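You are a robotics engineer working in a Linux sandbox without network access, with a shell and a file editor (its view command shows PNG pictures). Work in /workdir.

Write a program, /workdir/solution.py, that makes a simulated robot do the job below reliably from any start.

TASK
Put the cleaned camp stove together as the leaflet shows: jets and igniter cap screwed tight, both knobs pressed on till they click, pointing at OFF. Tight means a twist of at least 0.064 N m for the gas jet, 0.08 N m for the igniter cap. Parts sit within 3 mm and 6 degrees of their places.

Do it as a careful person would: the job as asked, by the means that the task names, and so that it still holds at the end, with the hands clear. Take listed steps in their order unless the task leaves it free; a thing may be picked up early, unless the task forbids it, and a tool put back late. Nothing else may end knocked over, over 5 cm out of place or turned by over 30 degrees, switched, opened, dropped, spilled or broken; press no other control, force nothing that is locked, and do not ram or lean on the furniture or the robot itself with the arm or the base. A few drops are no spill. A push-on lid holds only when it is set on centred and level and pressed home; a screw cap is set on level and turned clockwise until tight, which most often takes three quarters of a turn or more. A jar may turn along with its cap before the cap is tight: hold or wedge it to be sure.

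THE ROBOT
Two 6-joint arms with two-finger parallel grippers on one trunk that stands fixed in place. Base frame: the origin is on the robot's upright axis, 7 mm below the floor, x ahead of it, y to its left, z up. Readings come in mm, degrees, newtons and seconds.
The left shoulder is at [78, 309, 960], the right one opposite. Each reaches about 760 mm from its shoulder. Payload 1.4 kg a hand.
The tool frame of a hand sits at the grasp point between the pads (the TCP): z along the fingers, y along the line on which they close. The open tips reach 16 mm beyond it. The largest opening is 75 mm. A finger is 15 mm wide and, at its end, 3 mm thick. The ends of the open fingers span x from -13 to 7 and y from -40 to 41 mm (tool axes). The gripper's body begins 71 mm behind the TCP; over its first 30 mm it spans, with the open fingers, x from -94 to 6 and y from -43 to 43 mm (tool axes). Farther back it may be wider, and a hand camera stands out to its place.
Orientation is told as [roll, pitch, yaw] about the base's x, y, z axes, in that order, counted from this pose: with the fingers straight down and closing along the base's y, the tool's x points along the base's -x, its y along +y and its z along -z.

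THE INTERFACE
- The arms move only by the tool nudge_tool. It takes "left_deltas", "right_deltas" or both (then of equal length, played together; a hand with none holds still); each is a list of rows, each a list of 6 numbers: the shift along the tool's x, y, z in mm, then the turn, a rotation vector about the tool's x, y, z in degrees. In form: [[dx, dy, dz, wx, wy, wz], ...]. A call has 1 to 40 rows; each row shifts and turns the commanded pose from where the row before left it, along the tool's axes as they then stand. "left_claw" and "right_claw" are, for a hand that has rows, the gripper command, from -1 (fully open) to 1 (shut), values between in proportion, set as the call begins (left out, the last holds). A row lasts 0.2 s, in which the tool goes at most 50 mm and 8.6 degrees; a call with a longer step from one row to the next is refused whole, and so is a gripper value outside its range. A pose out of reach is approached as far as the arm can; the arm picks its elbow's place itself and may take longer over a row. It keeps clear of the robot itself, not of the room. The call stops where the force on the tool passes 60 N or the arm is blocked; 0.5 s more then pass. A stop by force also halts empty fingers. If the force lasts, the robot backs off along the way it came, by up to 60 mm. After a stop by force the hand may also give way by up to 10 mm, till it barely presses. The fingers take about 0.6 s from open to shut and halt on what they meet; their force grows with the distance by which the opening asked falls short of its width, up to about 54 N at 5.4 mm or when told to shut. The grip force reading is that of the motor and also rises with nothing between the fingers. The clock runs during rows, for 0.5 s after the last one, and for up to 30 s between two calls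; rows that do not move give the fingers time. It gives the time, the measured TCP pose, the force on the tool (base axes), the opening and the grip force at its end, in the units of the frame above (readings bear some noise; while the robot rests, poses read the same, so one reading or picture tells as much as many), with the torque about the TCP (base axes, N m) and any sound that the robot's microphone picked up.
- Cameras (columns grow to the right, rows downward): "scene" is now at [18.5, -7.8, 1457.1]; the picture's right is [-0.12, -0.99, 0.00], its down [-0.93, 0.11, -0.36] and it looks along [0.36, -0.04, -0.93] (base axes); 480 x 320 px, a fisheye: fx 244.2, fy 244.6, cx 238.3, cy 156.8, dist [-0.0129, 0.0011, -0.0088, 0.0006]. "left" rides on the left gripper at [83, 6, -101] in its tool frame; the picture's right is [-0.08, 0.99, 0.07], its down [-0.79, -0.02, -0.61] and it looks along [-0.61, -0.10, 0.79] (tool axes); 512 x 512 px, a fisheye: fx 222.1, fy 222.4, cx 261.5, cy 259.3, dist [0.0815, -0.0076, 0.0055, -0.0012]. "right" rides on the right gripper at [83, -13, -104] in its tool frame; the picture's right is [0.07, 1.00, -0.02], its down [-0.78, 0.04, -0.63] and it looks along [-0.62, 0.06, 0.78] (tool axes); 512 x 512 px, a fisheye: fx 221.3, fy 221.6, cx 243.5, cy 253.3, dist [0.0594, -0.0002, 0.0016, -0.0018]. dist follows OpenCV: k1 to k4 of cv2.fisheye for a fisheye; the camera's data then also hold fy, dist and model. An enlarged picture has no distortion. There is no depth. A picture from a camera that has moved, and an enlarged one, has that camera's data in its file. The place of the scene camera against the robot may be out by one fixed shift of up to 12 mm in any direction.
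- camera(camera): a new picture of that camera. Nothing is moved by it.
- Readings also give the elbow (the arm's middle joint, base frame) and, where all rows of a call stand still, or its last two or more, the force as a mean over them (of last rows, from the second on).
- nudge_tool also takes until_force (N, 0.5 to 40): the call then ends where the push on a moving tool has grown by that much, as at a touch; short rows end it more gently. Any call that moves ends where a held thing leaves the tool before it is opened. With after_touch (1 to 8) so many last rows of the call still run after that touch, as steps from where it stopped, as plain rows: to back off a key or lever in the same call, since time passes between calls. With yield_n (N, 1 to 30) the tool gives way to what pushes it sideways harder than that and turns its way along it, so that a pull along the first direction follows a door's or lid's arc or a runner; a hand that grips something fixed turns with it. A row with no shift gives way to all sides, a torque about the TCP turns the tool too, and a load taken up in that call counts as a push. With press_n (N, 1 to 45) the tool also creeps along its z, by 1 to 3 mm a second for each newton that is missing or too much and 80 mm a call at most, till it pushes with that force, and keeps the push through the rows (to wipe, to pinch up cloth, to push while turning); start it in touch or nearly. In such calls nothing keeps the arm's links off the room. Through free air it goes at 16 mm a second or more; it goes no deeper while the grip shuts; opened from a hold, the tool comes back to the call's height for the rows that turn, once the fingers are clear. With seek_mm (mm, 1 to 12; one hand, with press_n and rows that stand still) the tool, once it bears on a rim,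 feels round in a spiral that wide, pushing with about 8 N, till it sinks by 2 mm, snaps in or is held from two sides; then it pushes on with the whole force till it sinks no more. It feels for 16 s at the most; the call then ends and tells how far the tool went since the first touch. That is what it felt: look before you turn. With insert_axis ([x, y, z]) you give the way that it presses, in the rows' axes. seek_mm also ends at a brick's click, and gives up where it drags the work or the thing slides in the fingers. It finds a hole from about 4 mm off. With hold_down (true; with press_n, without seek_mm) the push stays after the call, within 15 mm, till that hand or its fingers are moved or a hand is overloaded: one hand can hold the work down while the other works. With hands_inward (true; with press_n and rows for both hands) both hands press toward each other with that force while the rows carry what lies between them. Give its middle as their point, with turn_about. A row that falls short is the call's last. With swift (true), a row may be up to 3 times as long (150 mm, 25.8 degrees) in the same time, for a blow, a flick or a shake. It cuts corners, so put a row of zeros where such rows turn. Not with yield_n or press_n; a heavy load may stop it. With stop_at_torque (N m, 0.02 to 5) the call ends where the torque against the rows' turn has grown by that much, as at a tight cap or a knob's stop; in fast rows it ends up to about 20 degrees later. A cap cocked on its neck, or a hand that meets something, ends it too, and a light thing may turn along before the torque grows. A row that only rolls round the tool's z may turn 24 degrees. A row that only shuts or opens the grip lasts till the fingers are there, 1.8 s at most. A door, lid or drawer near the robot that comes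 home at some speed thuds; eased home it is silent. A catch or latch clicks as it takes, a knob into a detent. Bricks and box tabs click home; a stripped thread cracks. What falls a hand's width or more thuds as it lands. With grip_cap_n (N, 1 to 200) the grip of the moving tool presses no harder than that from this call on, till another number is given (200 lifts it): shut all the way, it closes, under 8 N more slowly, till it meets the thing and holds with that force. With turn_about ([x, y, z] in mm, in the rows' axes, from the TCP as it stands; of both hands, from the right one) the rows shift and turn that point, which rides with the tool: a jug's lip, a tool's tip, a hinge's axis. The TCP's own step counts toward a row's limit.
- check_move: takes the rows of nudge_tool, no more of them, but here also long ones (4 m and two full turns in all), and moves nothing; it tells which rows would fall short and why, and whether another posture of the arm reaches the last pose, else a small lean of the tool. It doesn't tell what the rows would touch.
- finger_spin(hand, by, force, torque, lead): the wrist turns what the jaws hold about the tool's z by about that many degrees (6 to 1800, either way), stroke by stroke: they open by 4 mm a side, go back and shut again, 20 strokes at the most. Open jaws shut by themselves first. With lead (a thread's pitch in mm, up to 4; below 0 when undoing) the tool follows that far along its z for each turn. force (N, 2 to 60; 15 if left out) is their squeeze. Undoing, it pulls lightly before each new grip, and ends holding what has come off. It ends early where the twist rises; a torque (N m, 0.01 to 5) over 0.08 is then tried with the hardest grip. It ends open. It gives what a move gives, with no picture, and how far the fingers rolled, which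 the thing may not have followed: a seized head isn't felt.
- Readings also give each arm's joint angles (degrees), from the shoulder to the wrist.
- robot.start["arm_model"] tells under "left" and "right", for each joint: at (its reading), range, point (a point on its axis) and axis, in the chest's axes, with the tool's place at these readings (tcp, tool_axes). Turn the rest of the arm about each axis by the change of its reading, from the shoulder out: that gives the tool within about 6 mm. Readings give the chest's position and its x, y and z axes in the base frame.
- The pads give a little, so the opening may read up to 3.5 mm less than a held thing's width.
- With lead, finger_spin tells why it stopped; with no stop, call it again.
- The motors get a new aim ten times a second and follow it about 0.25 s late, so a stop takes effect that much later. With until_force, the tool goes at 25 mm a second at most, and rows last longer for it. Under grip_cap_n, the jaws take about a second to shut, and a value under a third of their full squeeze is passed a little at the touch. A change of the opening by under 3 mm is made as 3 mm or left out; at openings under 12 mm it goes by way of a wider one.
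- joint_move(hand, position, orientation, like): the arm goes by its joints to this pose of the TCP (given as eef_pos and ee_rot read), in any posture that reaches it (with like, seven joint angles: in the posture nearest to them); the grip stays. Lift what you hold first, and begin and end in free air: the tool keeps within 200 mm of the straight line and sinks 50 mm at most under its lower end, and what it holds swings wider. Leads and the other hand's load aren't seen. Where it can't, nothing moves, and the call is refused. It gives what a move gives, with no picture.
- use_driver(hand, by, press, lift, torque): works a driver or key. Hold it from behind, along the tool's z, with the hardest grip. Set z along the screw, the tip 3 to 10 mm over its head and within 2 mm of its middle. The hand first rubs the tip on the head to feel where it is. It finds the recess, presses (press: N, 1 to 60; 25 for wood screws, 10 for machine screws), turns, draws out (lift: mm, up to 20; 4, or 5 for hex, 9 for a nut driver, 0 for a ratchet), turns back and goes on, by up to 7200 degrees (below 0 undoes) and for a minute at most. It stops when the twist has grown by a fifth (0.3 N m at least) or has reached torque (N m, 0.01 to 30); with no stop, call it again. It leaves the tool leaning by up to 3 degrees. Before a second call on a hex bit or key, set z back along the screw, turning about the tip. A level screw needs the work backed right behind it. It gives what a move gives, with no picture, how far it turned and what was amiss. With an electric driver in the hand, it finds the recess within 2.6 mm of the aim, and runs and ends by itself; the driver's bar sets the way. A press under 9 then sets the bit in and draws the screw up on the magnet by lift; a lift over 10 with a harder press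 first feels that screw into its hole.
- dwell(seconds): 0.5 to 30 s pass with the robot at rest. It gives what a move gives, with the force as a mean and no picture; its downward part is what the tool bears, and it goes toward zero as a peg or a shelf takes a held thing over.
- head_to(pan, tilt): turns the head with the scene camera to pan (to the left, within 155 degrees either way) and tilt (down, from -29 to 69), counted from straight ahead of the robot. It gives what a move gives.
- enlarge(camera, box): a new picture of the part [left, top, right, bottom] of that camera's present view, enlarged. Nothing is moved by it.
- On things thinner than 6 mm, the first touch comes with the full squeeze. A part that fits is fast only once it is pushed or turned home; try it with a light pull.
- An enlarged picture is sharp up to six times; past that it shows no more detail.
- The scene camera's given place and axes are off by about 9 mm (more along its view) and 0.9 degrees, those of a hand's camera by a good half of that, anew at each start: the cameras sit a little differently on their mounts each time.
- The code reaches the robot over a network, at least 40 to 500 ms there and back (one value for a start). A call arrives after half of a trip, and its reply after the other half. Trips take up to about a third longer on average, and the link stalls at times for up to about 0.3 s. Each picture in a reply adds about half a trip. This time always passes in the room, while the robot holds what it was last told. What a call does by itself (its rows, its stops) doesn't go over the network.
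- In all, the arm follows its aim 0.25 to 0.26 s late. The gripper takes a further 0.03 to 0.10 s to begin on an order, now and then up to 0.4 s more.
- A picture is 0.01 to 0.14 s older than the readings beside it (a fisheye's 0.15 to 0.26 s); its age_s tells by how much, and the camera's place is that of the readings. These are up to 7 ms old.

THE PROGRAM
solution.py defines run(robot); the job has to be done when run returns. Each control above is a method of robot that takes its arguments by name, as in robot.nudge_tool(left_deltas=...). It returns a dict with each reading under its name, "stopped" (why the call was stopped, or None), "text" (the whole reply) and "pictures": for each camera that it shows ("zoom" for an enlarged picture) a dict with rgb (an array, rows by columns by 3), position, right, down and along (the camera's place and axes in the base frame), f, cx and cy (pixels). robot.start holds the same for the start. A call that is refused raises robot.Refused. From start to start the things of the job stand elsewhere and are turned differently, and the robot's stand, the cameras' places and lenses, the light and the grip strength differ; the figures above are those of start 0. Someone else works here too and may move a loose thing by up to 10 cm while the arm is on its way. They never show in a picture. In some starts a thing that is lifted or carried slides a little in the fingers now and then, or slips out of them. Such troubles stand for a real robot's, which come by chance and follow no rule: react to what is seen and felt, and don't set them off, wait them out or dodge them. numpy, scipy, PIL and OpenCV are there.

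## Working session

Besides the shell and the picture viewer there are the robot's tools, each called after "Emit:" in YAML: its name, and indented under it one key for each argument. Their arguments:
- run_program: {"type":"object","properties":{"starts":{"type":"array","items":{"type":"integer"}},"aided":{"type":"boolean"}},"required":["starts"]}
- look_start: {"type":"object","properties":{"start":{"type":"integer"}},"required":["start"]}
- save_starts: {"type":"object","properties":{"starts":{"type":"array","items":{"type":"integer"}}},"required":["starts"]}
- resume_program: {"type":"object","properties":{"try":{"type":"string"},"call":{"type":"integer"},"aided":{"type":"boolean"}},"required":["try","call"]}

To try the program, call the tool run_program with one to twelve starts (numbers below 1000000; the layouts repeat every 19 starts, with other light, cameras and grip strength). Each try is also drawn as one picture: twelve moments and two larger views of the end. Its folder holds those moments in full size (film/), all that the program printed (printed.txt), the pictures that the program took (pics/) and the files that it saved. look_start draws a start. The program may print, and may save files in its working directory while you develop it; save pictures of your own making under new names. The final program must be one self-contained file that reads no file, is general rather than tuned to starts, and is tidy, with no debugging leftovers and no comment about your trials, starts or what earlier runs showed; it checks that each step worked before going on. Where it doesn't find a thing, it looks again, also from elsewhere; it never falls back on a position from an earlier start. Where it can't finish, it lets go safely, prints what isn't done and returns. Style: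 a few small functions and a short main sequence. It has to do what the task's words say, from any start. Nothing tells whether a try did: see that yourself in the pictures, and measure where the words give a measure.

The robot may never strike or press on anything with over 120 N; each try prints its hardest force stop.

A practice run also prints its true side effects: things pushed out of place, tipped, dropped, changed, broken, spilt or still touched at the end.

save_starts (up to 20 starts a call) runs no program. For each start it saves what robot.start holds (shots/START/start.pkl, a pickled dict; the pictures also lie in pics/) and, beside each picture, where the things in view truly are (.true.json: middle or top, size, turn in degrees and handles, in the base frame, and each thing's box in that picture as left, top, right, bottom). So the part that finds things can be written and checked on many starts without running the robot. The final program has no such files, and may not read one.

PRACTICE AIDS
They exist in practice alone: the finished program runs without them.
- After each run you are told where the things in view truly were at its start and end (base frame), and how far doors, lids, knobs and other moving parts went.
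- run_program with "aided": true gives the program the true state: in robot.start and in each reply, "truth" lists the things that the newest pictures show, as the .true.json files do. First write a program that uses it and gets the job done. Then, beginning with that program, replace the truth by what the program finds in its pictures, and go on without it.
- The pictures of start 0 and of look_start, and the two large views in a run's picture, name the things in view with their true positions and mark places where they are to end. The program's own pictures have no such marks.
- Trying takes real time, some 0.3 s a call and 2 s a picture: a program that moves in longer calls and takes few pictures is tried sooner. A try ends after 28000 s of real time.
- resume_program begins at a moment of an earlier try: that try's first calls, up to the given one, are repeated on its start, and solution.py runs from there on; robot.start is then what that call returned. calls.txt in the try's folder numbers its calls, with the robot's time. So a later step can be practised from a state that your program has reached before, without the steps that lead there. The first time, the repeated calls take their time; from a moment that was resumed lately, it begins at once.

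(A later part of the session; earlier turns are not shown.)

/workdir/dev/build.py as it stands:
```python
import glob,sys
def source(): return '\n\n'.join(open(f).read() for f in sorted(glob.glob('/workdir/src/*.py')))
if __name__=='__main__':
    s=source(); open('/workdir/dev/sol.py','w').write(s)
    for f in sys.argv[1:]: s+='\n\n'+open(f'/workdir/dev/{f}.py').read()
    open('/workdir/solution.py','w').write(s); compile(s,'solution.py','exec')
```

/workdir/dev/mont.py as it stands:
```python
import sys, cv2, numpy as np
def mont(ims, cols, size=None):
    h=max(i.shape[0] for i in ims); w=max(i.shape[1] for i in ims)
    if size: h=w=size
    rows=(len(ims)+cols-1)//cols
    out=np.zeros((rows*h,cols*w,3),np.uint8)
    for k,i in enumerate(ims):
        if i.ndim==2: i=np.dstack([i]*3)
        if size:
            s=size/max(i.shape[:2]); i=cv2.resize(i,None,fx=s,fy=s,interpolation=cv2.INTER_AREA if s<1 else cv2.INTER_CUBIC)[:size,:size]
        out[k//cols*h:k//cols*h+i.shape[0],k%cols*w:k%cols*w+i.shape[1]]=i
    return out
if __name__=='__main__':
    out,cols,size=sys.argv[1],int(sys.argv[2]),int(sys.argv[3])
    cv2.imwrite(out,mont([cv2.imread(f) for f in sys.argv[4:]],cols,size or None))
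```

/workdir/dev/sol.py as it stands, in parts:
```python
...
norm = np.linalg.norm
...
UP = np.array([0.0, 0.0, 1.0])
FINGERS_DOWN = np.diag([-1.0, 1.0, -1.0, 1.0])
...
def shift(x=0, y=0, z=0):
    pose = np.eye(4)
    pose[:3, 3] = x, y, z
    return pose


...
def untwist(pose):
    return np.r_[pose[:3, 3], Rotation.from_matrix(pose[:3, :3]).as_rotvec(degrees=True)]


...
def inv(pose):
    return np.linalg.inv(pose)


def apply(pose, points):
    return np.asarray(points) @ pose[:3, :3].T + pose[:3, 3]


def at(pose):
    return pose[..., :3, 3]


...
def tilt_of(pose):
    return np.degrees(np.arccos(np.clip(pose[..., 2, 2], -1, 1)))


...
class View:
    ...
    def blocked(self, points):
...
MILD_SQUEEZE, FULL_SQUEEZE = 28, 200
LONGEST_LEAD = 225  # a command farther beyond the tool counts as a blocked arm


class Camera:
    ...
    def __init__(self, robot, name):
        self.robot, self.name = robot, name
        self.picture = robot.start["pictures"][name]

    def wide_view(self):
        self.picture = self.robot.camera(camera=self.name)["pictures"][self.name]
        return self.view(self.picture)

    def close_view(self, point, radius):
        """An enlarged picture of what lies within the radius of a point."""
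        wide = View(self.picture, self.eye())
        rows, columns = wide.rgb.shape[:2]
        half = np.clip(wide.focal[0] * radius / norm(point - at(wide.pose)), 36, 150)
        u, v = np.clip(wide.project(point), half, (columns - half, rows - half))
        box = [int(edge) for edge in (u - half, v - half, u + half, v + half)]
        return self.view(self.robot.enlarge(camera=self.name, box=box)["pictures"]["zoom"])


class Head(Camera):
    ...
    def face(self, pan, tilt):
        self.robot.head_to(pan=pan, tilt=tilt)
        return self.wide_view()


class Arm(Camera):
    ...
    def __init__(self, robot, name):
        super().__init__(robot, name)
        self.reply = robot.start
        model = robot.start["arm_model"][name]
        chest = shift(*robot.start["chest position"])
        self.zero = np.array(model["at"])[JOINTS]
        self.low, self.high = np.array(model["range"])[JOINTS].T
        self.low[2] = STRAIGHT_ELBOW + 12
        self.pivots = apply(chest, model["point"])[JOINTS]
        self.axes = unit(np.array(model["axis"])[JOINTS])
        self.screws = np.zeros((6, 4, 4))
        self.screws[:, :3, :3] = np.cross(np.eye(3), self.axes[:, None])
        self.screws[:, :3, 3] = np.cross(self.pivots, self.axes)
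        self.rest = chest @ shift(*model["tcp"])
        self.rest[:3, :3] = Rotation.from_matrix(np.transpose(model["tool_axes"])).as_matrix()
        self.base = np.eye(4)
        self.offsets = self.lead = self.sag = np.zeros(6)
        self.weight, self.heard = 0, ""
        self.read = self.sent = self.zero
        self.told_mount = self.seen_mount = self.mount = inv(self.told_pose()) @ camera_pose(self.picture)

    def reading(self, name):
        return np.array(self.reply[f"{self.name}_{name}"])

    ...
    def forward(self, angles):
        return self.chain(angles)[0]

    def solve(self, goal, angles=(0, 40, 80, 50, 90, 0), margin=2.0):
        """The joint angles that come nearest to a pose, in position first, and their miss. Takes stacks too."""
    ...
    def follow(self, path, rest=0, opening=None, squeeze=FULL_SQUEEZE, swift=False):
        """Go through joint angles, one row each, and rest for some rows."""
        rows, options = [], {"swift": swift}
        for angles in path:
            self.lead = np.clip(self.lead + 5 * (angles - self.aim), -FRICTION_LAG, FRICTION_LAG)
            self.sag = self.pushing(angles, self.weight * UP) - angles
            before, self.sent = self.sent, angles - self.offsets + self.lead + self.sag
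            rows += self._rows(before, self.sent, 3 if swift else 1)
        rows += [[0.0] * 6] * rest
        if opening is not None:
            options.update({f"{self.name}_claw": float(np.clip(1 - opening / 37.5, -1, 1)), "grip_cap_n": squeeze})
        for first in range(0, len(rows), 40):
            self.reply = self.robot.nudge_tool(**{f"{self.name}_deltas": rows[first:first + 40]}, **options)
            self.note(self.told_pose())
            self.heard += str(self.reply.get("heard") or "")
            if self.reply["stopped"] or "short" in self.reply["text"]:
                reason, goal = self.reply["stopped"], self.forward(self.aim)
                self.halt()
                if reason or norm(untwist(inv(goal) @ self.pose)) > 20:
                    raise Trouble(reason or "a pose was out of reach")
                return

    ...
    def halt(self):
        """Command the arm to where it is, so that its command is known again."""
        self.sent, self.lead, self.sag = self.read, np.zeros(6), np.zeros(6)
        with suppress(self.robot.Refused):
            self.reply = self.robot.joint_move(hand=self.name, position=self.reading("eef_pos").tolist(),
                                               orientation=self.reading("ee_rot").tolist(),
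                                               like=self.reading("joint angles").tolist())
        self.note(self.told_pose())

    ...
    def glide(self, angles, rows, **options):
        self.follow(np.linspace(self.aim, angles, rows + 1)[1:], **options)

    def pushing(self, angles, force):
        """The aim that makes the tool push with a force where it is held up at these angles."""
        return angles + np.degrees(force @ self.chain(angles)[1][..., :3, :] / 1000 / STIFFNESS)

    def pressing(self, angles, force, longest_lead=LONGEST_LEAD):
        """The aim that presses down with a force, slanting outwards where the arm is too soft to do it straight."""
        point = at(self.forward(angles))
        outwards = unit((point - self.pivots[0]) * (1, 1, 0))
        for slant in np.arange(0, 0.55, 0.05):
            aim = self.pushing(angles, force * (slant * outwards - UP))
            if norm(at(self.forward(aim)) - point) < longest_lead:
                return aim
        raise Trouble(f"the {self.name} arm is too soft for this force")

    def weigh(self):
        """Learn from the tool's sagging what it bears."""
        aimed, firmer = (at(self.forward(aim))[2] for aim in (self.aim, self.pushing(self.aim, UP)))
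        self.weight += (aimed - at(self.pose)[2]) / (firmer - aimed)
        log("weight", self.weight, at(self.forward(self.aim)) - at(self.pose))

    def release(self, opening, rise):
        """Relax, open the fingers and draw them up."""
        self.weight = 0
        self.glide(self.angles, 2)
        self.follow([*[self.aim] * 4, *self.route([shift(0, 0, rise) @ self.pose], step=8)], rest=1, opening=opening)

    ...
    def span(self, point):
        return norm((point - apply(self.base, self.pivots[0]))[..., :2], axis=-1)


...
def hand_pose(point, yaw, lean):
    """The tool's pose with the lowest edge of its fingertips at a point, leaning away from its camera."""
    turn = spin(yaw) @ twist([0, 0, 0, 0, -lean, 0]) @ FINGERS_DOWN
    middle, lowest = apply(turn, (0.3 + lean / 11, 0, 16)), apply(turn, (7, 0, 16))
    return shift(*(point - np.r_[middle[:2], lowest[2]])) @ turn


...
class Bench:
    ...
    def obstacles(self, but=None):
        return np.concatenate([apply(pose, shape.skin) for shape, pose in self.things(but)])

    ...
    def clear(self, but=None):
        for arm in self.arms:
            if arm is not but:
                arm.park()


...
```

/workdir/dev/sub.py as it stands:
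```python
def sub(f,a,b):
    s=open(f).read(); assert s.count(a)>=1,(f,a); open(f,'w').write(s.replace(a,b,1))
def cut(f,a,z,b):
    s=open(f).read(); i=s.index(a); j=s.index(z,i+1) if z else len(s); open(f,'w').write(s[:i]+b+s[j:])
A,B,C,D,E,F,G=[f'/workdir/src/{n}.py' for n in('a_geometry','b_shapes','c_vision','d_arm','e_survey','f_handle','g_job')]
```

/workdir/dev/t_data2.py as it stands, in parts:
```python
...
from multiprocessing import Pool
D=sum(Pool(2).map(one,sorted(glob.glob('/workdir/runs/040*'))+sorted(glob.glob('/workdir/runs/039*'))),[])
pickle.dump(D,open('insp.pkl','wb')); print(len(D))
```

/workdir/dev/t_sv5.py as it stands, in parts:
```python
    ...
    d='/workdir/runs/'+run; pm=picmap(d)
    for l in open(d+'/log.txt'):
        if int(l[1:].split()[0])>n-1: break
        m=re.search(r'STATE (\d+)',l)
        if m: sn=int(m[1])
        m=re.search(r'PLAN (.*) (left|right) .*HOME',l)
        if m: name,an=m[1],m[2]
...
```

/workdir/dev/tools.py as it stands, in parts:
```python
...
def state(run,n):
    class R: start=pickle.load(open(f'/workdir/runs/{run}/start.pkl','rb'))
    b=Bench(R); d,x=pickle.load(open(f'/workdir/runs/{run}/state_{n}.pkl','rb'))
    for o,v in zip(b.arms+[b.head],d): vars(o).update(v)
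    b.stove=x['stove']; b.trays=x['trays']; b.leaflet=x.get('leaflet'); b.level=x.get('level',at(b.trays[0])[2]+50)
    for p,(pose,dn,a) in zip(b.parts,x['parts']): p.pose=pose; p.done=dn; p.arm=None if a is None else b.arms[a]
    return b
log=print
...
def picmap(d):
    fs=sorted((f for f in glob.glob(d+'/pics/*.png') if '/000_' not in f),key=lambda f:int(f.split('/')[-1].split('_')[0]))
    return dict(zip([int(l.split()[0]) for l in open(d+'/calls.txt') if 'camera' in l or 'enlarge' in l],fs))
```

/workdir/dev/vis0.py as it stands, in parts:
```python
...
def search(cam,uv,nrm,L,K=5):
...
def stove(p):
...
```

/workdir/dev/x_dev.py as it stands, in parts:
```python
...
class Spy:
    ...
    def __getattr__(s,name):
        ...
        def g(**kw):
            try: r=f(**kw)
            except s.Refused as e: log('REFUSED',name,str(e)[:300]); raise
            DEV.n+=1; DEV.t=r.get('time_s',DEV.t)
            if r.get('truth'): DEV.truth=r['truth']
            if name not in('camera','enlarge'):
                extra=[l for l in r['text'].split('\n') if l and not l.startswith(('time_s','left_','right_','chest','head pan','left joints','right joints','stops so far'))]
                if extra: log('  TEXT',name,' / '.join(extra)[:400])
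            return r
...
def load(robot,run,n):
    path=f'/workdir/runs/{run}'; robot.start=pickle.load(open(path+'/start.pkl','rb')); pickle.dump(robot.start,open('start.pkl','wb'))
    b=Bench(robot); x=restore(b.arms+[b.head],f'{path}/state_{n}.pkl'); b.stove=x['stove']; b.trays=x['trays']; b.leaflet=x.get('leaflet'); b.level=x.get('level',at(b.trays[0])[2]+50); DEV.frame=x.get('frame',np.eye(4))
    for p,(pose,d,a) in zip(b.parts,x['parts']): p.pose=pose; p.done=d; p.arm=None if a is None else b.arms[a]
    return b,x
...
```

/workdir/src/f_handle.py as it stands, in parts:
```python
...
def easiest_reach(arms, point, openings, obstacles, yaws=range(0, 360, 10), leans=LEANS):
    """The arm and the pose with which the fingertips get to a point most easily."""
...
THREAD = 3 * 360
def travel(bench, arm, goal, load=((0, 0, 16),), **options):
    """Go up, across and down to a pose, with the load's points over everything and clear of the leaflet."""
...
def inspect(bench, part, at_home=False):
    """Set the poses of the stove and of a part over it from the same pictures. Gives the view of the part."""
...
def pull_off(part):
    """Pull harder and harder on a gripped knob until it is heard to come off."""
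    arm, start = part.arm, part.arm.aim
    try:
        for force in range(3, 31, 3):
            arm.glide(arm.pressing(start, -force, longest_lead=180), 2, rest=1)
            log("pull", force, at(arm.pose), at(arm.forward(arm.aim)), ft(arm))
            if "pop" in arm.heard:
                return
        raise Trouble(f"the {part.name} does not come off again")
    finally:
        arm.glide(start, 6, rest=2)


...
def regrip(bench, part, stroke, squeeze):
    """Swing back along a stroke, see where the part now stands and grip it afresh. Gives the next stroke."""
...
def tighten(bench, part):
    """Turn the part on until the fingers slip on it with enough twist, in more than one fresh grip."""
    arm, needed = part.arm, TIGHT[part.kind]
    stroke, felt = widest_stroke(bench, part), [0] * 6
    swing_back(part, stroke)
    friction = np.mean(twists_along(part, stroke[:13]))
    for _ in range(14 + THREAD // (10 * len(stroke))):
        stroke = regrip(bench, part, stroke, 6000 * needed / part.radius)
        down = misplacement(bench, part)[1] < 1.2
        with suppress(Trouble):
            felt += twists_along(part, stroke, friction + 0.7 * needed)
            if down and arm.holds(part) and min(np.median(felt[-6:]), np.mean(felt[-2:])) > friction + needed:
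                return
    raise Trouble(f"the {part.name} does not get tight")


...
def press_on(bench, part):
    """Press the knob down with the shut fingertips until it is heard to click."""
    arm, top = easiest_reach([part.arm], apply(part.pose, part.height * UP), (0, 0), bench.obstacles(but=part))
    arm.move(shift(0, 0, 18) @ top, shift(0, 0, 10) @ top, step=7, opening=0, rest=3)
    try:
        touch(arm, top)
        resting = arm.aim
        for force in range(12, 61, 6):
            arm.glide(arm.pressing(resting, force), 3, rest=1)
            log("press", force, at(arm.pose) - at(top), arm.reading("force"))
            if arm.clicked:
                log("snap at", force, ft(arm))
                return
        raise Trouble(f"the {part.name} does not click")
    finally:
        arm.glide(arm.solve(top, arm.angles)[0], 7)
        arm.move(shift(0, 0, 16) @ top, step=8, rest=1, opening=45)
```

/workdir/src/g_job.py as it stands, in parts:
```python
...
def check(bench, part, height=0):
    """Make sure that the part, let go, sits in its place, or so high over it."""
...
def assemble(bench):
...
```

```bash
cd /workdir/dev; cat > t_press.py <<'EOF'
import tools,re,os
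from tools import *
out=[]
for d in sorted(glob.glob('/workdir/runs/03[689]*')+glob.glob('/workdir/runs/040*')):
    pm=picmap(d); run=os.path.basename(d); f=0
    for l in open(d+'/log.txt'):
        n=int(l[1:].split()[0])
        m=re.search(r'STATE (\d+)',l)
        if m: sn=int(m[1]); f=0
        m=re.search(r'PLAN (.*) (left|right) .*HOME',l)
        if m: name,an=m[1],m[2]
        m=re.search(r'\] press (\d+) \[(.*?)\]',l)
        if m: f=int(m[1]); off=np.array(m[2].split(),float); fn=n
        bl='TEXT' in l and 'blocked' in l and f and n==fn+1
        if ('snap at' in l and f>=30) or bl:
            b=state(run,sn); p=[q for q in b.parts if q.name==name][0]; arm=b.arms[an=='right']
            _,top=easiest_reach([arm],apply(b.stove@p.home,29*UP),(0,0),b.obstacles(but=p)); q=arm.solve(top)[0]; F=f+6*bl
            try: a=arm.pressing(q,F)
            except Trouble: a=arm.pushing(q,-F*UP)
            e=untwist(inv(top)@arm.forward(a)); out.append((round(norm(e[:3])),round(norm(e[3:])),run,n,F,'BLOCKED' if bl else '',round(arm.span(at(top))),round(tilt_of(top@FINGERS_DOWN)),(a-q).round(),(at(arm.forward(a))-at(top)).round(),off))
for o in sorted(out,key=lambda o:o[0])[-32:]: print(*o)
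EOF
OMP_NUM_THREADS=1 python3 t_press.py
```

```text
138 22 038_start43 540 36  465 15 [ 0. 11.  7.  4.  0. -0.] [ -74.   57. -102.] [ -5.39   1.8  -13.32]
140 20 038_start55 671 42  454 10 [ 0. 13.  7. -0.  0.  0.] [ -74.   32. -115.] [ -4.21   0.42 -16.7 ]
143 23 040_start80 763 36  482 15 [-0. 12.  7.  4. -0.  0.] [ -71.  -58. -110.] [ -4.74  -5.76 -15.32]
156 26 039_start55 477 42  461 15 [ 0. 13.  8.  5. -0.  0.] [ -98.   42. -115.] [ -4.2   -0.4  -16.57]
160 28 038_start41 545 36  486 20 [ 0. 12.  7.  8.  0.  0.] [-103.   53. -110.] [ -7.58   1.62 -16.47]
161 28 039_start21 661 36  487 20 [ 0. 12.  7.  8.  0. -0.] [ -93.  -72. -110.] [ -5.79  -2.25 -19.  ]
162 28 036_start31 504 30  526 25 [ 0. 11.  7. 11.  0. -0.] [ -93.  -68. -113.] [ -6.45  -4.88 -12.38]
164 28 038_start56 594 36  494 20 [ 0. 12.  7.  8. -0. -0.] [ -99.   65. -113.] [ -8.74   3.11 -12.69]
167 28 038_start55 705 36  502 20 [ 0. 12.  7.  8. -0. -0.] [-102.  -61. -117.] [ -7.37  -3.53 -12.44]
167 28 039_start55 511 36  503 20 [ 0. 12.  7.  8. -0. -0.] [-102.  -61. -117.] [ -7.8   -3.28 -12.63]
184 32 038_start48 701 30  545 30 [ 0. 11.  7. 14.  0. -0.] [-129.  -41. -125.] [ -7.5   -4.49 -20.34]
187 32 040_start91 931 42  488 20 [ 0. 14.  9. 10.  0.  0.] [-123.   68. -123.] [ -7.21   3.28 -17.31]
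216 33 039_start29 661 36  583 40 [ 0. 14.  7. 12. -1.  0.] [-135.  -32. -165.] [ -8.78   0.54 -20.03]
217 29 036_start38 566 42  583 40 [ 0. 15.  7.  6.  0. -0.] [-116.  -40. -179.] [ -5.9   -0.64 -19.98]
217 35 039_start47 535 36  565 35 [ 0. 14.  8. 14.  1. -0.] [-147.   41. -154.] [ -7.92  -0.39 -21.75]
217 39 040_start15 899 42 BLOCKED 512 25 [ 0. 15.  9. 15.  0. -0.] [-137. -103. -132.] [ -7.3   -5.66 -13.29]
218 36 036_start23 595 30  592 40 [ 0. 12.  7. 17. -2.  0.] [-135.   73. -154.] [-10.19   0.66 -18.67]
218 39 036_start25 555 42  522 25 [ 0. 15.  9. 15.  0.  0.] [-132.  104. -139.] [ -7.64   5.17 -18.32]
218 36 038_start47 640 36  568 35 [ 0. 14.  8. 14.  1. -0.] [-148.   41. -155.] [ -7.47   0.29 -22.19]
218 29 039_start21 627 36  622 40 [ 0. 14.  7.  7.  1. -0.] [-110.   52. -181.] [ -6.     2.94 -19.35]
218 32 040_start85 670 42  564 35 [ 0. 15.  8.  8.  1. -0.] [-131.   38. -170.] [ -9.15  -1.67 -23.19]
219 37 036_start35 554 60 BLOCKED 463 15 [-0. 19. 11.  7. -0.  0.] [-137.  -88. -147.] [ -7.63  -3.03 -19.83]
219 27 038_start57 734 42  602 40 [-0. 16.  7.  3.  1. -0.] [-106.  -37. -189.] [ -5.25  -2.75 -19.69]
219 36 040_start95 751 30 BLOCKED 594 40 [ 0. 12.  7. 17.  0. -0.] [-145.  -49. -156.] [ -6.14  -1.76 -10.92]
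221 37 036_start27 512 60 BLOCKED 463 15 [ 0. 19. 11.  7.  0. -0.] [-147.  -79. -145.] [ -4.87  -2.48 -12.94]
221 29 039_start72 699 36  626 40 [ 0. 14.  7.  7.  1. -0.] [-109.   56. -184.] [ -5.86   2.29 -23.37]
221 33 040_start95 803 36  594 40 [ 0. 14.  7. 12.  1. -0.] [-133.  -46. -171.] [ -5.93  -3.16 -20.66]
223 37 036_start32 558 60 BLOCKED 469 15 [ 0. 19. 11.  7. -0.  0.] [-126. -106. -150.] [ -8.89  -1.31 -17.17]
223 27 036_start34 683 36  641 40 [ 0. 15.  7.  5.  1. -0.] [ -94.   48. -196.] [ -2.9    0.19 -23.52]
223 32 040_start86 677 42  572 35 [ 0. 16.  8.  8.  1. -0.] [-133.  -36. -175.] [ 25.97  11.98 -26.28]
223 29 040_start91 881 36  630 40 [ 0. 14.  7.  7.  1. -0.] [-111.   54. -186.] [  9.9   -6.75 -23.88]
224 31 040_start80 728 36  615 40 [ 0. 14.  7. 10. -0.  0.] [-115.  -66. -181.] [ -3.51  -1.58 -20.7 ]
```

```bash
cd /workdir; dev/R 040_start86 666 682; dev/R 040_start91 876 886; cd dev; cat > /tmp/b.py <<'EOF'
from tools import *
b=state('040_start91',[int(l.split()[-1]) for l in open('/workdir/runs/040_start91/log.txt') if 'STATE' in l][-1]); arm=b.arms[0]
for span in(560,580,600,620,635,645):
  for lean in (30,35,40):
    top=hand_pose(np.array([60+span,300,835+25.]),0,lean); q,m=arm.solve(top); s=f'{span} {lean} miss {m:.1f} '
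    for F in(30,36,42,48):
        for sl in np.arange(0,.8,.025):
            e=untwist(inv(arm.forward(q))@arm.forward(arm.pushing(q,F*np.array([sl,0,-1]))))
            if norm(e[:3])<225 and norm(e[3:])<33: break
        s+=f' {F}:{sl:.2f}'
    print(s)
EOF
PYTHONPATH=. python3 /tmp/b.py
```

```text
[666 t1218] fit#336 attempt 0.54 [1.07 -0.29 1.55 -0.15 -0.03 0.07]
[666 t1218] fit#337 attempt 0.54 [1.1 -0.53 1.6 -0.23 0.09 0.24]
[666 t1218] fit#338 attempt 0.55 [-0.08 0.76 -0.13 0.04 -0.3 -0.52]
[666 t1218] fit#339 trace_part 0.67 [-0.52 -0.48 2.36 -0. -0.04 0.63]
[666 t1218] RESTS large gas knob gap [-0.5 -0.5 2.4 0. -0. 0.6] true [0.5 0.2 2. 1.] sc [0.55 0.67]
[668 t1229] on top [-0.18 -1.47 -1.35]
[669 t1231] on top [-2.63 1.54 -3.18]
[670 t1233] on top [-1.37 -2.25 -0.12]
[671 t1235] on top [-0.43 0.76 -0.]
[672 t1236] press 12 [-2.05 -1.97 -4.41] [0.6 0.2 14.5]
[673 t1238] press 18 [-4.51 -1.67 -7.25] [-1.1 -0.3 19.5]
[674 t1239] press 24 [-7.74 -2.48 -15.87] [-0.1 0.1 24.3]
[675 t1241] press 30 [-8.55 -2.29 -17.47] [2. -0.2 29.7]
[676 t1242] press 36 [-7.93 -0.08 -18.27] [-10.7 -3.7 32.1]
[677 t1244] TEXT nudge_tool heard: snap
[677 t1244] press 42 [25.97 11.98 -26.28] [-0.5 -1.2 26.1]
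[677 t1244] snap at 42 F [-0.5 -1.2 26.1] M [-0.06 -0.06 0.] lag [0.13 10.66 7.96 18.7 -1.54 0.64] open 0.0 ff 39.4
[681 t1247] fit#340 attempt 0.66 [3.33 1.57 0.63 -0.21 -0.42 -1.27]
[681 t1247] fit#341 trace_part 0.66 [-0.18 0.08 0.51 0.1 -0.15 1.33]
[681 t1247] LEFT large gas knob gap [-0.2 0.1 0.5 0.1 -0.2 1.3] true [1. 0.7 0. 2.] sc [0.66 0.66]
[681 t1247] STATE 681
[681 t1247] PLAN small gas knob left 7.3 7.3 [455. 181. 784. 0. 0. 39.] STOPOVER [455. 205. 784. 0. 0. -40.]
[876 t1673] on top [-0.36 -0.91 0.2]
[877 t1674] press 12 [-2.41 2.49 -6.77] [0.5 0.6 12.8]
[878 t1676] press 18 [-3.4 2.12 -9.62] [-1.6 1.1 16.8]
[879 t1678] press 24 [-5.63 2.76 -14.06] [-3.2 1.3 22.3]
[880 t1679] press 30 [-5.65 3.24 -21.92] [-3.9 2.1 26.9]
[881 t1681] TEXT nudge_tool heard: snap
[881 t1681] press 36 [9.9 -6.75 -23.88] [-2.6 2. 27.2]
[881 t1681] snap at 36 F [-2.6 2. 27.2] M [0.02 -0.08 -0.06] lag [0.4 11.84 7.46 13.11 1.07 -0.02] open 0.0 ff 39.7
[885 t1685] fit#398 attempt 0.60 [10.07 -4.58 -0.3 -0.1 -0.52 0.08]
[885 t1685] fit#399 attempt 0.60 [10.13 -4.65 -0.4 -0.09 -0.56 0.1]
[885 t1685] fit#400 attempt 0.70 [-0.04 0.05 -0.04 -0.03 -0.5 -0.04]
[885 t1685] fit#401 trace_part 0.68 [-0.04 0.31 0.7 -0.05 -0.18 0.5]
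[885 t1685] LEFT small gas knob gap [0.1 -0.3 0.7 -0. 0.2 0.5] true [1. -0. 0. 0.] sc [0.7 0.68]
[885 t1685] STATE 885
[885 t1685] PLAN large gas knob right 22.2 8.4 [433. -295. 779. 0. -25. 7.] STOPOVER [444. 56. 826. 0. -25. 30.]Traceback (most recent call last):
  File "/tmp/b.py", line 1, in <module>
    from tools import *
  File "/workdir/dev/tools.py", line 4, in <module>
    exec(compile(build.source(),'sol','exec'))
    ~~~~^^^^^^^^^^^^^^^^^^^^^^^^^^^^^^^^^^^^^^
  File "sol", line 13, in <module>
    for u,d in zip((uv+.5)*scale-.5,t):
    ^^
ModuleNotFoundError: No module named 'cv2'
```

```bash
cd /workdir; grep -B1 -H "blocked" runs/*/log.txt | sed 's/  */ /g; s/; the commanded pose is now the measured one//; s/runs.//; s/.log.txt/ /' | grep -v "TROUBLE\|^--" | cut -c1-190 | tail -60; cp /tmp/b.py dev/t_b.py; cd dev; python3 t_b.py
```

```text
024_start3 -[379 t643] hover gap [ -0.8 -14.7 -0.4 -0. -0.1 -0.1] true [ -0.4 -15.4 0. 90. ] sc [0.55 0.67]
024_start3 :[380 t649] TEXT nudge_tool left hand out of reach, approached as far as the arm can: row 11 (row 11: joint 4 at its end (1 is at the shoulder); short by 17.0 mm and 5.0 degrees) 
024_start3 -[381 t650] TEXT joint_move stops so far: 1
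024_start3 :[537 t870] TEXT nudge_tool stops so far: 2 / stopped in row 24 (left hand): the arm was blocked
031_start10 -[490 t832] on top [-1.36 -0.79 -2.12]
031_start10 :[494 t838] TEXT nudge_tool heard: snap / stopped in row 5 (right hand): the arm was blocked (hand on something outside)
031_start10 -[542 t898] on top [ 0.31 -1.25 -0.75]
031_start10 :[546 t904] TEXT nudge_tool heard: snap / stopped in row 5 (right hand): the arm was blocked (hand on something outside)
031_start10 -[592 t958] on top [-0.16 -1.14 -0.04]
031_start10 :[597 t966] TEXT nudge_tool heard: snap / stopped in row 5 (right hand): the arm was blocked (hand on something outside)
031_start10 -[647 t1023] on top [-1.48 -1.29 -2.56]
031_start10 :[652 t1031] TEXT nudge_tool heard: snap / stopped in row 5 (right hand): the arm was blocked (hand on something outside)
031_start2 -[759 t1475] on top [-1.35 0.9 -1.21]
031_start2 :[763 t1483] TEXT nudge_tool stopped in row 5 (left hand): the arm was blocked (hand on something outside)
032_start10 -[47 t77] A 28 217 37 [-10. -1. -15.] [-0.4 -0.9 25.7] [ 0. 11. 7. 18. -0. 0.]
032_start10 :[48 t79] TEXT nudge_tool stopped in row 4 (right hand): the arm was blocked (hand on something outside)
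032_start10 -[56 t90] B 28 218 37 [ -8. -2. -15.] [ 2.5 1.5 27.5] [ 0. 11. 7. 19. 0. 0.]
032_start10 :[57 t91] TEXT nudge_tool stopped in row 3 (right hand): the arm was blocked (hand on something outside)
032_start10 -[68 t107] C 40 227 32 [ -9. -2. -17.] [-10.2 -3.6 39.5] [ 0. 15. 7. 10. -0. 0.]
032_start10 :[69 t109] TEXT nudge_tool stopped in row 4 (right hand): the arm was blocked (hand on something outside)
032_start10 -[70 t110] C 44 stop [0. 0.2 1. ]
032_start10 :[74 t118] TEXT nudge_tool stopped in row 12 (right hand): the arm was blocked (hand on something outside)
032_start10 -[75 t119] D 48 stop [ 6. 2.4 -0.8]
032_start10 :[79 t128] TEXT nudge_tool stopped in row 12 (right hand): the arm was blocked (hand on something outside)
033_start10 -[656 t999] shove 25.7 [ 5.79 -0.8 2.57] F [-36.2 -3. 7. ] M [-0.18 -0.95 -0.62] lag [ -4.85 -0.92 -7.17 -28.48 12.05 -2.23] open 29.8 ff 0.1
033_start10 :[657 t1001] TEXT nudge_tool stopped in row 5 (right hand): the arm was blocked (hand on something outside)
035_start20 -[169 t362] lowered gap [ 2.4 3.1 3.8 5.4 -6.9 -2.5] true [-0. 1. 0. -3.] sc [0.43 0.67] F [ 2.9 -2.3 5.3] M [-0.05 -0.1 0.11] lag [-0.09 -0.01 4.27 -0.07 -0.17 -0.27] open 45.1 
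035_start20 :[170 t368] TEXT nudge_tool stopped in row 12 (left hand): the arm was blocked
035_start23 -[545 t872] hover gap [-35.9 16.5 1.1 2.8 3.5 1.2] true [-32.2 16.8 0. 1. ] sc [0.62 0.68]
035_start23 :[546 t881] TEXT nudge_tool stopped in row 25 (left hand): the arm was blocked
036_start27 -[511 t950] press 54 [ -4.87 -2.48 -12.94] [-1.1 -0.5 53. ]
036_start27 :[512 t952] TEXT nudge_tool stopped in row 4 (right hand): the arm was blocked (hand on something outside)
036_start32 -[557 t1027] press 54 [ -8.89 -1.31 -17.17] [-0.3 -1.1 48.9]
036_start32 :[558 t1029] TEXT nudge_tool stopped in row 4 (right hand): the arm was blocked (hand on something outside)
036_start35 -[553 t936] press 54 [ -7.63 -3.03 -19.83] [ 2.4 0.8 48.8]
036_start35 :[554 t937] TEXT nudge_tool stopped in row 4 (right hand): the arm was blocked (hand on something outside)
040_start15 -[898 t1547] press 36 [ -7.3 -5.66 -13.29] [ 0.7 -0.3 35.2]
040_start15 :[899 t1549] TEXT nudge_tool stopped in row 4 (right hand): the arm was blocked (hand on something outside)
040_start95 -[750 t1313] press 24 [ -6.14 -1.76 -10.92] [ 1.2 0.5 23.1]
040_start95 :[751 t1315] TEXT nudge_tool stopped in row 4 (right hand): the arm was blocked (hand on something outside)
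560 30 miss 0.0  30:0.00 36:0.12 42:0.20 48:0.28
560 35 miss 0.0  30:0.08 36:0.20 42:0.28 48:0.38
560 40 miss 0.0  30:0.15 36:0.28 42:0.38 48:0.45
580 30 miss 0.0  30:0.03 36:0.12 42:0.23 48:0.35
580 35 miss 0.0  30:0.10 36:0.23 42:0.30 48:0.43
580 40 miss 0.0  30:0.18 36:0.30 42:0.38 48:0.50
600 30 miss 0.0  30:0.03 36:0.15 42:0.25 48:0.43
600 35 miss 0.0  30:0.10 36:0.23 42:0.35 48:0.50
600 40 miss 0.0  30:0.20 36:0.30 42:0.45 48:0.58
620 30 miss 2.6  30:0.08 36:0.20 42:0.38 48:0.55
620 35 miss 0.0  30:0.12 36:0.25 42:0.43 48:0.58
620 40 miss 0.0  30:0.20 36:0.33 42:0.50 48:0.65
635 30 miss 6.1  30:0.12 36:0.28 42:0.50 48:0.68
635 35 miss 0.8  30:0.15 36:0.28 42:0.50 48:0.68
635 40 miss 0.0  30:0.20 36:0.38 42:0.58 48:0.70
645 30 miss 8.5  30:0.18 36:0.35 42:0.58 48:0.75
645 35 miss 3.2  30:0.18 36:0.38 42:0.58 48:0.75
645 40 miss 0.0  30:0.23 36:0.40 42:0.60 48:0.75
```

```bash
cd /workdir; grep "STATE\|PLAN.*knob" runs/040_start86/log.txt | tail -8;  grep "STATE\|PLAN.*knob\|snap at" runs/040_start91/log.txt | tail -12; cat > /tmp/e.py <<'EOF'
from sub import *
cut(D,'    def pressing','    def weigh','''    def press(self, angles, force):
        """Give one short firm push downwards. In a long one the soft arm would count as blocked."""
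        with suppress(Trouble):
            self.follow([self.pushing(angles, -share * force * UP) for share in (0.7, 1, 1, 0.7, 0.4)], swift=True)

''')
sub(D,'LONGEST_LEAD = 225  # a command farther beyond the tool counts as a blocked arm\n','')
sub(F,'''        for force in range(12, 61, 6):
            arm.glide(arm.pressing(resting, force), 3, rest=1)
''','''        for force in range(12, 59, 5):
            arm.press(resting, force)
''')
EOF
cp -r src /tmp/src_before_press; PYTHONPATH=dev python3 /tmp/e.py; grep -n "pressing" src/*.py; grep -h "\] pull\|pop" runs/*/log.txt | cut -c1-200
```

```text
[620 t1128] STATE 620
[620 t1128] PLAN large gas knob right inf 7.4 [ 469. -232.  784.    0.    0.  -63.] STOPOVER [ 469. -303.  784.    0.    0.   30.]
[638 t1172] PLAN large gas knob right 5.2 5.2 [ 462. -303.  784.   -0.  -40.   -0.] HOME [ 612. -143.  830.    0.  -40.   61.]
[681 t1247] STATE 681
[681 t1247] PLAN small gas knob left 7.3 7.3 [455. 181. 784.   0.   0.  39.] STOPOVER [455. 205. 784.   0.   0. -40.]
[696 t1287] PLAN small gas knob right 5.2 5.2 [449. 199. 784.  -0. -40.  50.] HOME [ 454. -146.  831.   -1.  -40.   80.]
[744 t1371] STATE 744
[744 t1371] PLAN small gas knob right 3.0 3.0 [ 455. -142.  830.    0.  -15.   80.] HOME [ 454. -141.  830.    0.  -15.   80.]
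[737 t1381] STATE 737
[772 t1458] STATE 772
[772 t1458] PLAN small gas knob left 16.3 11.6 [ 496.  118.  779.    0.  -15. -101.] STOPOVER [477. 282. 779.   0. -15.  60.]
[788 t1503] PLAN small gas knob left 8.8 8.8 [470. 283. 778.  -0. -40.  10.] HOME [638.  13. 826.   0. -40. -35.]
[828 t1564] STATE 828
[828 t1564] PLAN small gas knob left 15.4 15.2 [638.  10. 824.   0. -40. -39.] STOPOVER [476. 297. 778.   0. -40. -10.]
[852 t1627] PLAN small gas knob left 8.7 8.7 [477. 295. 778.  -0. -40.  10.] HOME [636.  10. 824.  -0. -40. -35.]
[881 t1681] snap at 36 F [-2.6  2.  27.2] M [ 0.02 -0.08 -0.06] lag [ 0.4  11.84  7.46 13.11  1.07 -0.02] open 0.0 ff 39.7
[885 t1685] STATE 885
[885 t1685] PLAN large gas knob right 22.2 8.4 [ 433. -295.  779.    0.  -25.    7.] STOPOVER [444.  56. 826.   0. -25.  30.]
[900 t1733] PLAN large gas knob left 4.8 4.8 [443.  56. 826.   0. -25.  20.] HOME [498.  49. 826.   1. -25. -86.]
[931 t1798] snap at 42 F [ 2.8 -0.9 36.2] M [ 0.07 -0.1  -0.02] lag [ 0.34 12.76  8.85  9.28  0.19  0.36] open 0.0 ff 40.0
src/f_handle.py:240:            arm.glide(arm.pressing(start, -force, longest_lead=180), 2, rest=1)
[519 t866]   TEXT nudge_tool heard: pop
[575 t936]   TEXT nudge_tool heard: pop
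[624 t996]   TEXT nudge_tool heard: pop
[795 t1533]   TEXT nudge_tool heard: pop, thud, thud
[530 t906]   TEXT nudge_tool heard: pop
[729 t1347] pull 3 [632.94  13.99 835.43] [645.45   7.01 885.27] F [  9.6  -5.1 -11. ] M [0.12 0.15 0.05] lag [ 0.04 -2.86 -4.35  0.37 -0.9  -0.27] open 33.1 ff 51.8
[730 t1349] pull 6 [634.17  14.67 836.33] [654.76   2.23 910.72] F [  0.9  -0.1 -12. ] M [0.05 0.03 0.07] lag [ 0.11 -4.66 -4.05 -2.24 -0.98 -0.2 ] open 33.1 ff 52.3
[731 t1350] pull 9 [634.3   14.49 837.91] [662.91  -2.01 937.07] F [  3.1  -1.4 -14.2] M [0.   0.02 0.1 ] lag [ 0.05 -5.92 -4.68 -4.46 -1.09 -0.22] open 33.1 ff 52.3
[732 t1351]   TEXT nudge_tool heard: pop
[732 t1351] pull 12 [659.91   0.25 935.22] [667.78  -4.7  961.02] F [ 0.8 -1.3 -0.8] M [0.06 0.15 0.04] lag [ 0.03 -1.97 -0.65 -2.89 -0.55 -0.35] open 33.1 ff 51.8
[632 t1086] pull 3 [579.95  18.64 827.73] [591.23  24.97 873.99] F [  4.1   3.4 -11.3] M [ 0.13 -0.09 -0.01] lag [-0.31 -3.31 -3.61  1.41 -2.58 -0.02] open 32.7 ff 58.5
[633 t1087] pull 6 [579.45  19.03 828.84] [599.3   31.06 895.12] F [ -2.   -1.  -14.3] M [ 0.15 -0.03 -0.05] lag [-0.43 -4.38 -4.4  -0.31 -3.49 -0.15] open 32.7 ff 58.0
[634 t1088] pull 9 [579.74  18.44 830.15] [606.52  36.72 916.95] F [  5.4   2.4 -16.7] M [ 0.15 -0.18 -0.02] lag [-0.4  -5.51 -5.04 -2.1  -4.22 -0.22] open 32.7 ff 57.8
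[635 t1089] pull 12 [579.42  18.02 831.38] [612.84  41.95 939.44] F [ -3.5  -1.  -18.4] M [ 0.04 -0.18 -0.11] lag [-0.42 -6.75 -5.39 -4.3  -5.02 -0.24] open 32.7 ff 57.9
[636 t1090] pull 15 [579.52  17.43 833.28] [612.07  44.   954.62] F [ -0.2   0.3 -19.7] M [-0.1  -0.32 -0.13] lag [-0.47 -7.68 -5.82 -3.78 -5.84  0.06] open 32.7 ff 58.0
[637 t1092] pull 18 [578.97  15.23 836.13] [600.96  41.43 957.57] F [ 12.6   6.2 -19. ] M [-0.12 -0.46 -0.11] lag [-0.49 -8.53 -5.25 -1.71 -6.72  0.46] open 32.7 ff 58.2
[638 t1093] pull 21 [573.95  10.24 836.01] [588.9   38.43 960.18] F [ 13.2   7.1 -20.1] M [-0.15 -0.51 -0.15] lag [-0.44 -9.39 -4.85 -0.56 -7.61  0.79] open 32.7 ff 57.5
[774 t1692]   TEXT nudge_tool heard: pop
[644 t1208] pull 3 [644.35  -3.76 822.88] [652.35  -6.08 869.99] F [10.7 -7.1 -9.7] M [ 0.21 -0.12  0.06] lag [-0.46 -6.01  1.94 -1.51 -0.41  0.4 ] open 32.3 ff 51.0
[645 t1210] pull 6 [644.66  -4.88 824.17] [661.73 -11.66 894.75] F [  4.2  -3.9 -10.4] M [ 0.01 -0.17  0.1 ] lag [-0.56 -7.86  2.46 -4.15 -0.79  0.51] open 32.3 ff 51.6
[646 t1211] pull 9 [644.24  -3.58 824.86] [670.01 -16.75 920.37] F [  9.5  -6.8 -15.3] M [ 0.31 -0.06 -0.03] lag [-0.44 -7.55 -1.56 -4.35 -1.    0.55] open 32.3 ff 51.5
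[647 t1212] pull 12 [644.24  -3.19 825.56] [677.11 -21.3  946.79] F [  2.   -2.2 -16.8] M [ 0.04 -0.3  -0.06] lag [-0.42 -8.68 -2.59 -6.24 -1.43  0.53] open 32.3 ff 51.1
[648 t1213]   TEXT nudge_tool heard: pop
[648 t1213] pull 15 [672.75 -17.   977.31] [666.52 -18.71 948.76] F [-2.5  1.5 -0.1] M [ 0.01 -0.14  0.03] lag [ 0.24 -0.28  3.39 -0.35  0.21  0.45] open 32.3 ff 51.4
[628 t1411]   TEXT nudge_tool heard: pop
```

```bash
cd /workdir; cat > /tmp/e.py <<'EOF'
from sub import *
sub(F,'''        for force in range(3, 31, 3):
            arm.glide(arm.pressing(start, -force, longest_lead=180), 2, rest=1)
''','''        for force in range(3, 22, 3):
            arm.glide(arm.pushing(start, force * np.array([-0.15, 0, 1])), 2, rest=1)
''')
sub(D,'''        self.robot, self.name = robot, name
        self.picture = robot.start["pictures"][name]

    def wide_view(self):
        self.picture = self.robot.camera(camera=self.name)["pictures"][self.name]
''','''        self.robot, self.name, self.heard = robot, name, ""
        self.picture = robot.start["pictures"][name]

    def call(self, control, **arguments):
        reply = getattr(self.robot, control)(**arguments)
        self.heard += str(reply.get("heard") or "")
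        return reply

    def wide_view(self):
        self.picture = self.call("camera", camera=self.name)["pictures"][self.name]
''')
sub(D,'self.robot.enlarge(camera=self.name, box=box)','self.call("enlarge", camera=self.name, box=box)')
sub(D,'self.robot.head_to(pan=pan, tilt=tilt)','self.call("head_to", pan=pan, tilt=tilt)')
sub(D,'self.weight, self.heard = 0, ""','self.weight = 0')
sub(D,'self.robot.nudge_tool(**','self.call("nudge_tool", **')
sub(D,'''            self.heard += str(self.reply.get("heard") or "")
''','')
sub(D,'''self.robot.joint_move(hand=self.name, position=self.reading("eef_pos").tolist(),
                                               orientation=self.reading("ee_rot").tolist(),
                                               like=''','''self.call("joint_move", hand=self.name, position=self.reading("eef_pos").tolist(),
                                   orientation=self.reading("ee_rot").tolist(),
                                   like=''')
sub('/workdir/dev/x_dev.py','''            if name not in('camera','enlarge'):''','''            if name in('camera','enlarge') and (r.get('heard') or 'heard' in r['text']): log('  TEXT',name,'HEARD',r.get('heard'))
            if name not in('camera','enlarge'):''')
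EOF
PYTHONPATH=dev python3 /tmp/e.py; cat > dev/x_c.py <<'EOF'
def run(robot):
    t=robot.start['time_s']; robot=Spy(robot); b,x=load(robot,*(('040_start86',620) if t<1300 else ('040_start91',828)))
    assemble(b)
    p=max((p for p in b.parts if 'knob' in p.name),key=lambda p:at(p.pose)[0]); a=p.arm; a.heard=''; b.clear(but=a)
    _,top=easiest_reach([a], apply(p.pose, p.height * UP), (0, 0), b.obstacles(but=p)); travel(b,a,shift(0,0,30)@top); inspect(b,p,True)
    with suppress(Trouble): press_on(b,p)
    check(b,p); b.clear()
EOF
python3 dev/build.py x_dev x_c
```

```text
(no output)
```

Emit:
resume_program:
  try: "040_start86"
  call: 620
  aided: true

```text
start 86: the program ran to its end; ended at 1348 s after 119 calls; force stops 0; side effects: none; picture: runs/041_start86/film.png
truly, at the start (base frame, mm): camp stove middle [624.0, -59.0, 793.0], turned 1.0 degrees; small burner head middle [514.0, 254.0, 771.0], turned -8.0 degrees; small flame ring middle [432.0, 335.0, 771.0], turned 110.0 degrees; small burner cap middle [451.0, 270.0, 768.0], turned 175.0 degrees; pan support middle [650.0, 238.0, 787.0], turned -117.0 degrees; large burner head middle [572.0, -327.0, 771.0], turned -2.0 degrees; large flame ring middle [485.0, -314.0, 771.0], turned 71.0 degrees; large burner cap middle [496.0, -394.0, 768.0], turned -122.0 degrees; pan support middle [685.0, -337.0, 787.0], turned -12.0 degrees; gas jet middle [535.0, 189.0, 768.0], turned 22.0 degrees; gas knob middle [453.0, 175.0, 774.0], turned 49.0 degrees; gas knob middle [470.0, -237.0, 774.0], turned -153.0 degrees; igniter cap middle [515.0, 321.0, 770.0], turned 138.0 degrees; beige parts tray middle [574.0, 255.0, 762.0], turned -92.0 degrees; beige parts tray middle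 [600.0, -332.0, 762.0], turned -91.0 degrees
truly, at the end (base frame, mm): camp stove middle [534.0, -56.0, 793.0], turned 1.0 degrees; small burner head middle [455.0, -35.0, 816.0], turned 2.0 degrees; small flame ring middle [451.0, -39.0, 830.0], turned 106.0 degrees; small burner cap middle [452.0, -40.0, 843.0], turned 149.0 degrees; pan support middle [452.0, -39.0, 832.0], turned -89.0 degrees; large burner head middle [618.0, -34.0, 816.0], turned 1.0 degrees; large flame ring middle [615.0, -37.0, 830.0], turned 94.0 degrees; large burner cap middle [615.0, -37.0, 843.0], turned -88.0 degrees; pan support middle [615.0, -36.0, 832.0], turned 1.0 degrees; gas knob middle [453.0, -145.0, 819.0], turned 2.0 degrees; gas knob middle [617.0, -142.0, 819.0], turned 2.0 degrees; igniter cap middle [535.0, -144.0, 815.0], turned 42.0 degrees; beige parts tray middle [600.0, -332.0, 762.0], turned -91.0 degrees; beige parts tray middle [574.0, 255.0, 762.0], turned -92.0 degrees
```

```bash
cd /workdir; grep "press\|TEXT\|TROUBLE\|LEFT\|RESTS\|snap\|PLAN\|on top" runs/041_start86/log.txt | sed 's/  */ /g' | cut -c1-180
```

```text
[620 t0] PLAN large gas knob right inf 7.4 [ 469. -232. 784. 0. 0. -63.] STOPOVER [ 469. -303. 784. 0. 0. 30.]
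[636 t1168] PLAN large gas knob right 5.2 5.2 [ 462. -304. 784. -0. -40. -0.] HOME [ 612. -143. 830. 0. -40. 61.]
[656 t1201] RESTS large gas knob gap [ 0. 0.1 2. 0. -0. 0.6] true [ 0.5 -0.8 2. 1. ] sc [0.58 0.67]
[658 t1212] on top [-1.23 -1.56 -2.55]
[659 t1214] on top [-0.42 1.26 -0.02]
[660 t1216] on top [-0.95 -2.34 -0.34]
[661 t1218] on top [-0.72 1.17 -0.24]
[662 t1220] press 12 [-0. -1.88 -0.56] [5. 1. 4.5]
[663 t1221] press 17 [-0.19 -2.79 -1.67] [-1.5 0.4 7. ]
[664 t1223] press 22 [-0.97 -2.59 -2.62] [-1.9 0.3 7. ]
[665 t1225] press 27 [-2.79 -0.99 -3.1 ] [-2.7 -1. 6.8]
[666 t1226] press 32 [-3.5 -3.1 -4.1] [ 2.7 1.5 10. ]
[667 t1228] press 37 [-3.57 -2.99 -4.52] [ 1.1 0. 11.8]
[668 t1230] TEXT nudge_tool heard: snap
[668 t1230] press 42 [-3.36 -3.29 -6.23] [ 4. 1.5 13.6]
[668 t1230] snap at 42 F [ 4. 1.5 13.6] M [ 0. -0.12 -0.07] lag [ 0.1 5.97 3.66 11.42 0.33 0.15] open 0.0 ff 42.3
[672 t1233] LEFT large gas knob gap [-0.3 0.1 0.5 0.1 -0. 0.3] true [0.5 0.2 0. 1. ] sc [0.65 0.66]
[672 t1233] PLAN small gas knob right 7.3 7.3 [450. 175. 784. -0. -40. 49.] HOME [ 446. -139. 831. -0. -40. 1.]
[698 t1278] RESTS small gas knob gap [ 0.5 -0.1 1.9 0.2 -0.3 0.5] true [0.5 0.1 2. 1. ] sc [0.67 0.71]
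[700 t1284] on top [-0.96 1.24 -1.26]
[701 t1286] on top [-1.2 -1.78 -1.66]
[702 t1288] on top [-1.36 0.95 -0.38]
[703 t1290] on top [-0.08 -0.66 -0.35]
[704 t1292] press 12 [-0.31 0.96 0.26] [1.3 0.2 4.8]
[705 t1293] press 17 [-0.5 1.47 -0.02] [-4.2 -2.4 5. ]
[706 t1295] press 22 [-0.59 1.47 -0.32] [-2.5 -1.7 6.7]
[707 t1297] press 27 [-0.51 0.76 -0.5 ] [ 2.3 0.8 11.3]
[708 t1298] TEXT nudge_tool heard: snap
[708 t1298] press 32 [-0.21 0.86 -1.71] [ 4.5 1.1 12.4]
[708 t1298] snap at 32 F [ 4.5 1.1 12.4] M [-0.08 0.07 0.04] lag [ 0.2 3.24 1.98 -1.23 -0.15 0.45] open 0.0 ff 43.0
[712 t1302] LEFT small gas knob gap [-0.1 1.1 0.2 0.4 0.1 1.3] true [0.5 0.1 0. 1. ] sc [0.66 0.7 ]
[718 t1312] on top [-1.8 0.76 -1.42]
[719 t1314] on top [ 0.38 -1.13 1.09]
[720 t1316] on top [-0.98 1.58 -1.93]
[721 t1318] on top [-1.02 -1.33 -1.42]
[722 t1320] on top [-0.48 0.48 -0.33]
[723 t1322] press 12 [ 0.37 -1.29 -0.38] [-0.7 0.3 5.8]
[724 t1324] press 17 [-0.91 0.51 -1.18] [-2.1 0. 7.9]
[725 t1325] press 22 [-0.92 0.11 -1.08] [4.5 1.5 8.3]
[726 t1327] press 27 [-1.91 1.22 -2.22] [-3.3 -1.4 7.4]
[727 t1329] press 32 [-2.04 -1.7 -3.32] [-2.3 -0.5 12. ]
[728 t1330] press 37 [-2.64 -1.8 -4.12] [ 2.3 1.5 13.6]
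[729 t1332] press 42 [-2.8 -2.5 -5.3] [-4.8 -0.4 15.4]
[730 t1334] press 47 [-3.51 0.53 -5.49] [-2.9 -1.3 17.9]
[731 t1335] TEXT nudge_tool stopped in row 5 (right hand): the arm was blocked (hand on something outside); the commanded pose is now the measured one
[732 t1336] press 52 [3.01 1.13 1.25] [3.5 1.6 1.2]
[733 t1338] TEXT nudge_tool stopped in row 6 (right hand): the arm was blocked (hand on something outside); the commanded pose is now the measured one
[734 t1339] press 57 [7.62 1.42 1.27] [5.3 1. 2.2]
[738 t1342] LEFT large gas knob gap [-0. 0.1 0.6 -0. 0. 0.3] true [-0.5 0.3 0. 1. ] sc [0.63 0.67]
```

```bash
cd /workdir; cat > /tmp/e.py <<'EOF'
from sub import *
sub(F,'''    for _ in range(14 + THREAD // (10 * len(stroke))):
        stroke = regrip(bench, part, stroke, 6000 * needed / part.radius)
''','''    for count in range(14 + THREAD // (10 * len(stroke))):
        stroke = regrip(bench, part, stroke, squeeze=380 / part.radius + 2 * count)
''')
sub(D,'''        self.glide(self.angles, 2)
        self.follow([*[self.aim]''','''        with suppress(Trouble):
            self.glide(self.angles, 2)
        self.follow([*[self.aim]''')
EOF
PYTHONPATH=dev python3 /tmp/e.py; python3 dev/build.py x_dev x_a; df -h /workdir | tail -1
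```

```text
/dev/vda        252G   13G   69G  16% /
```

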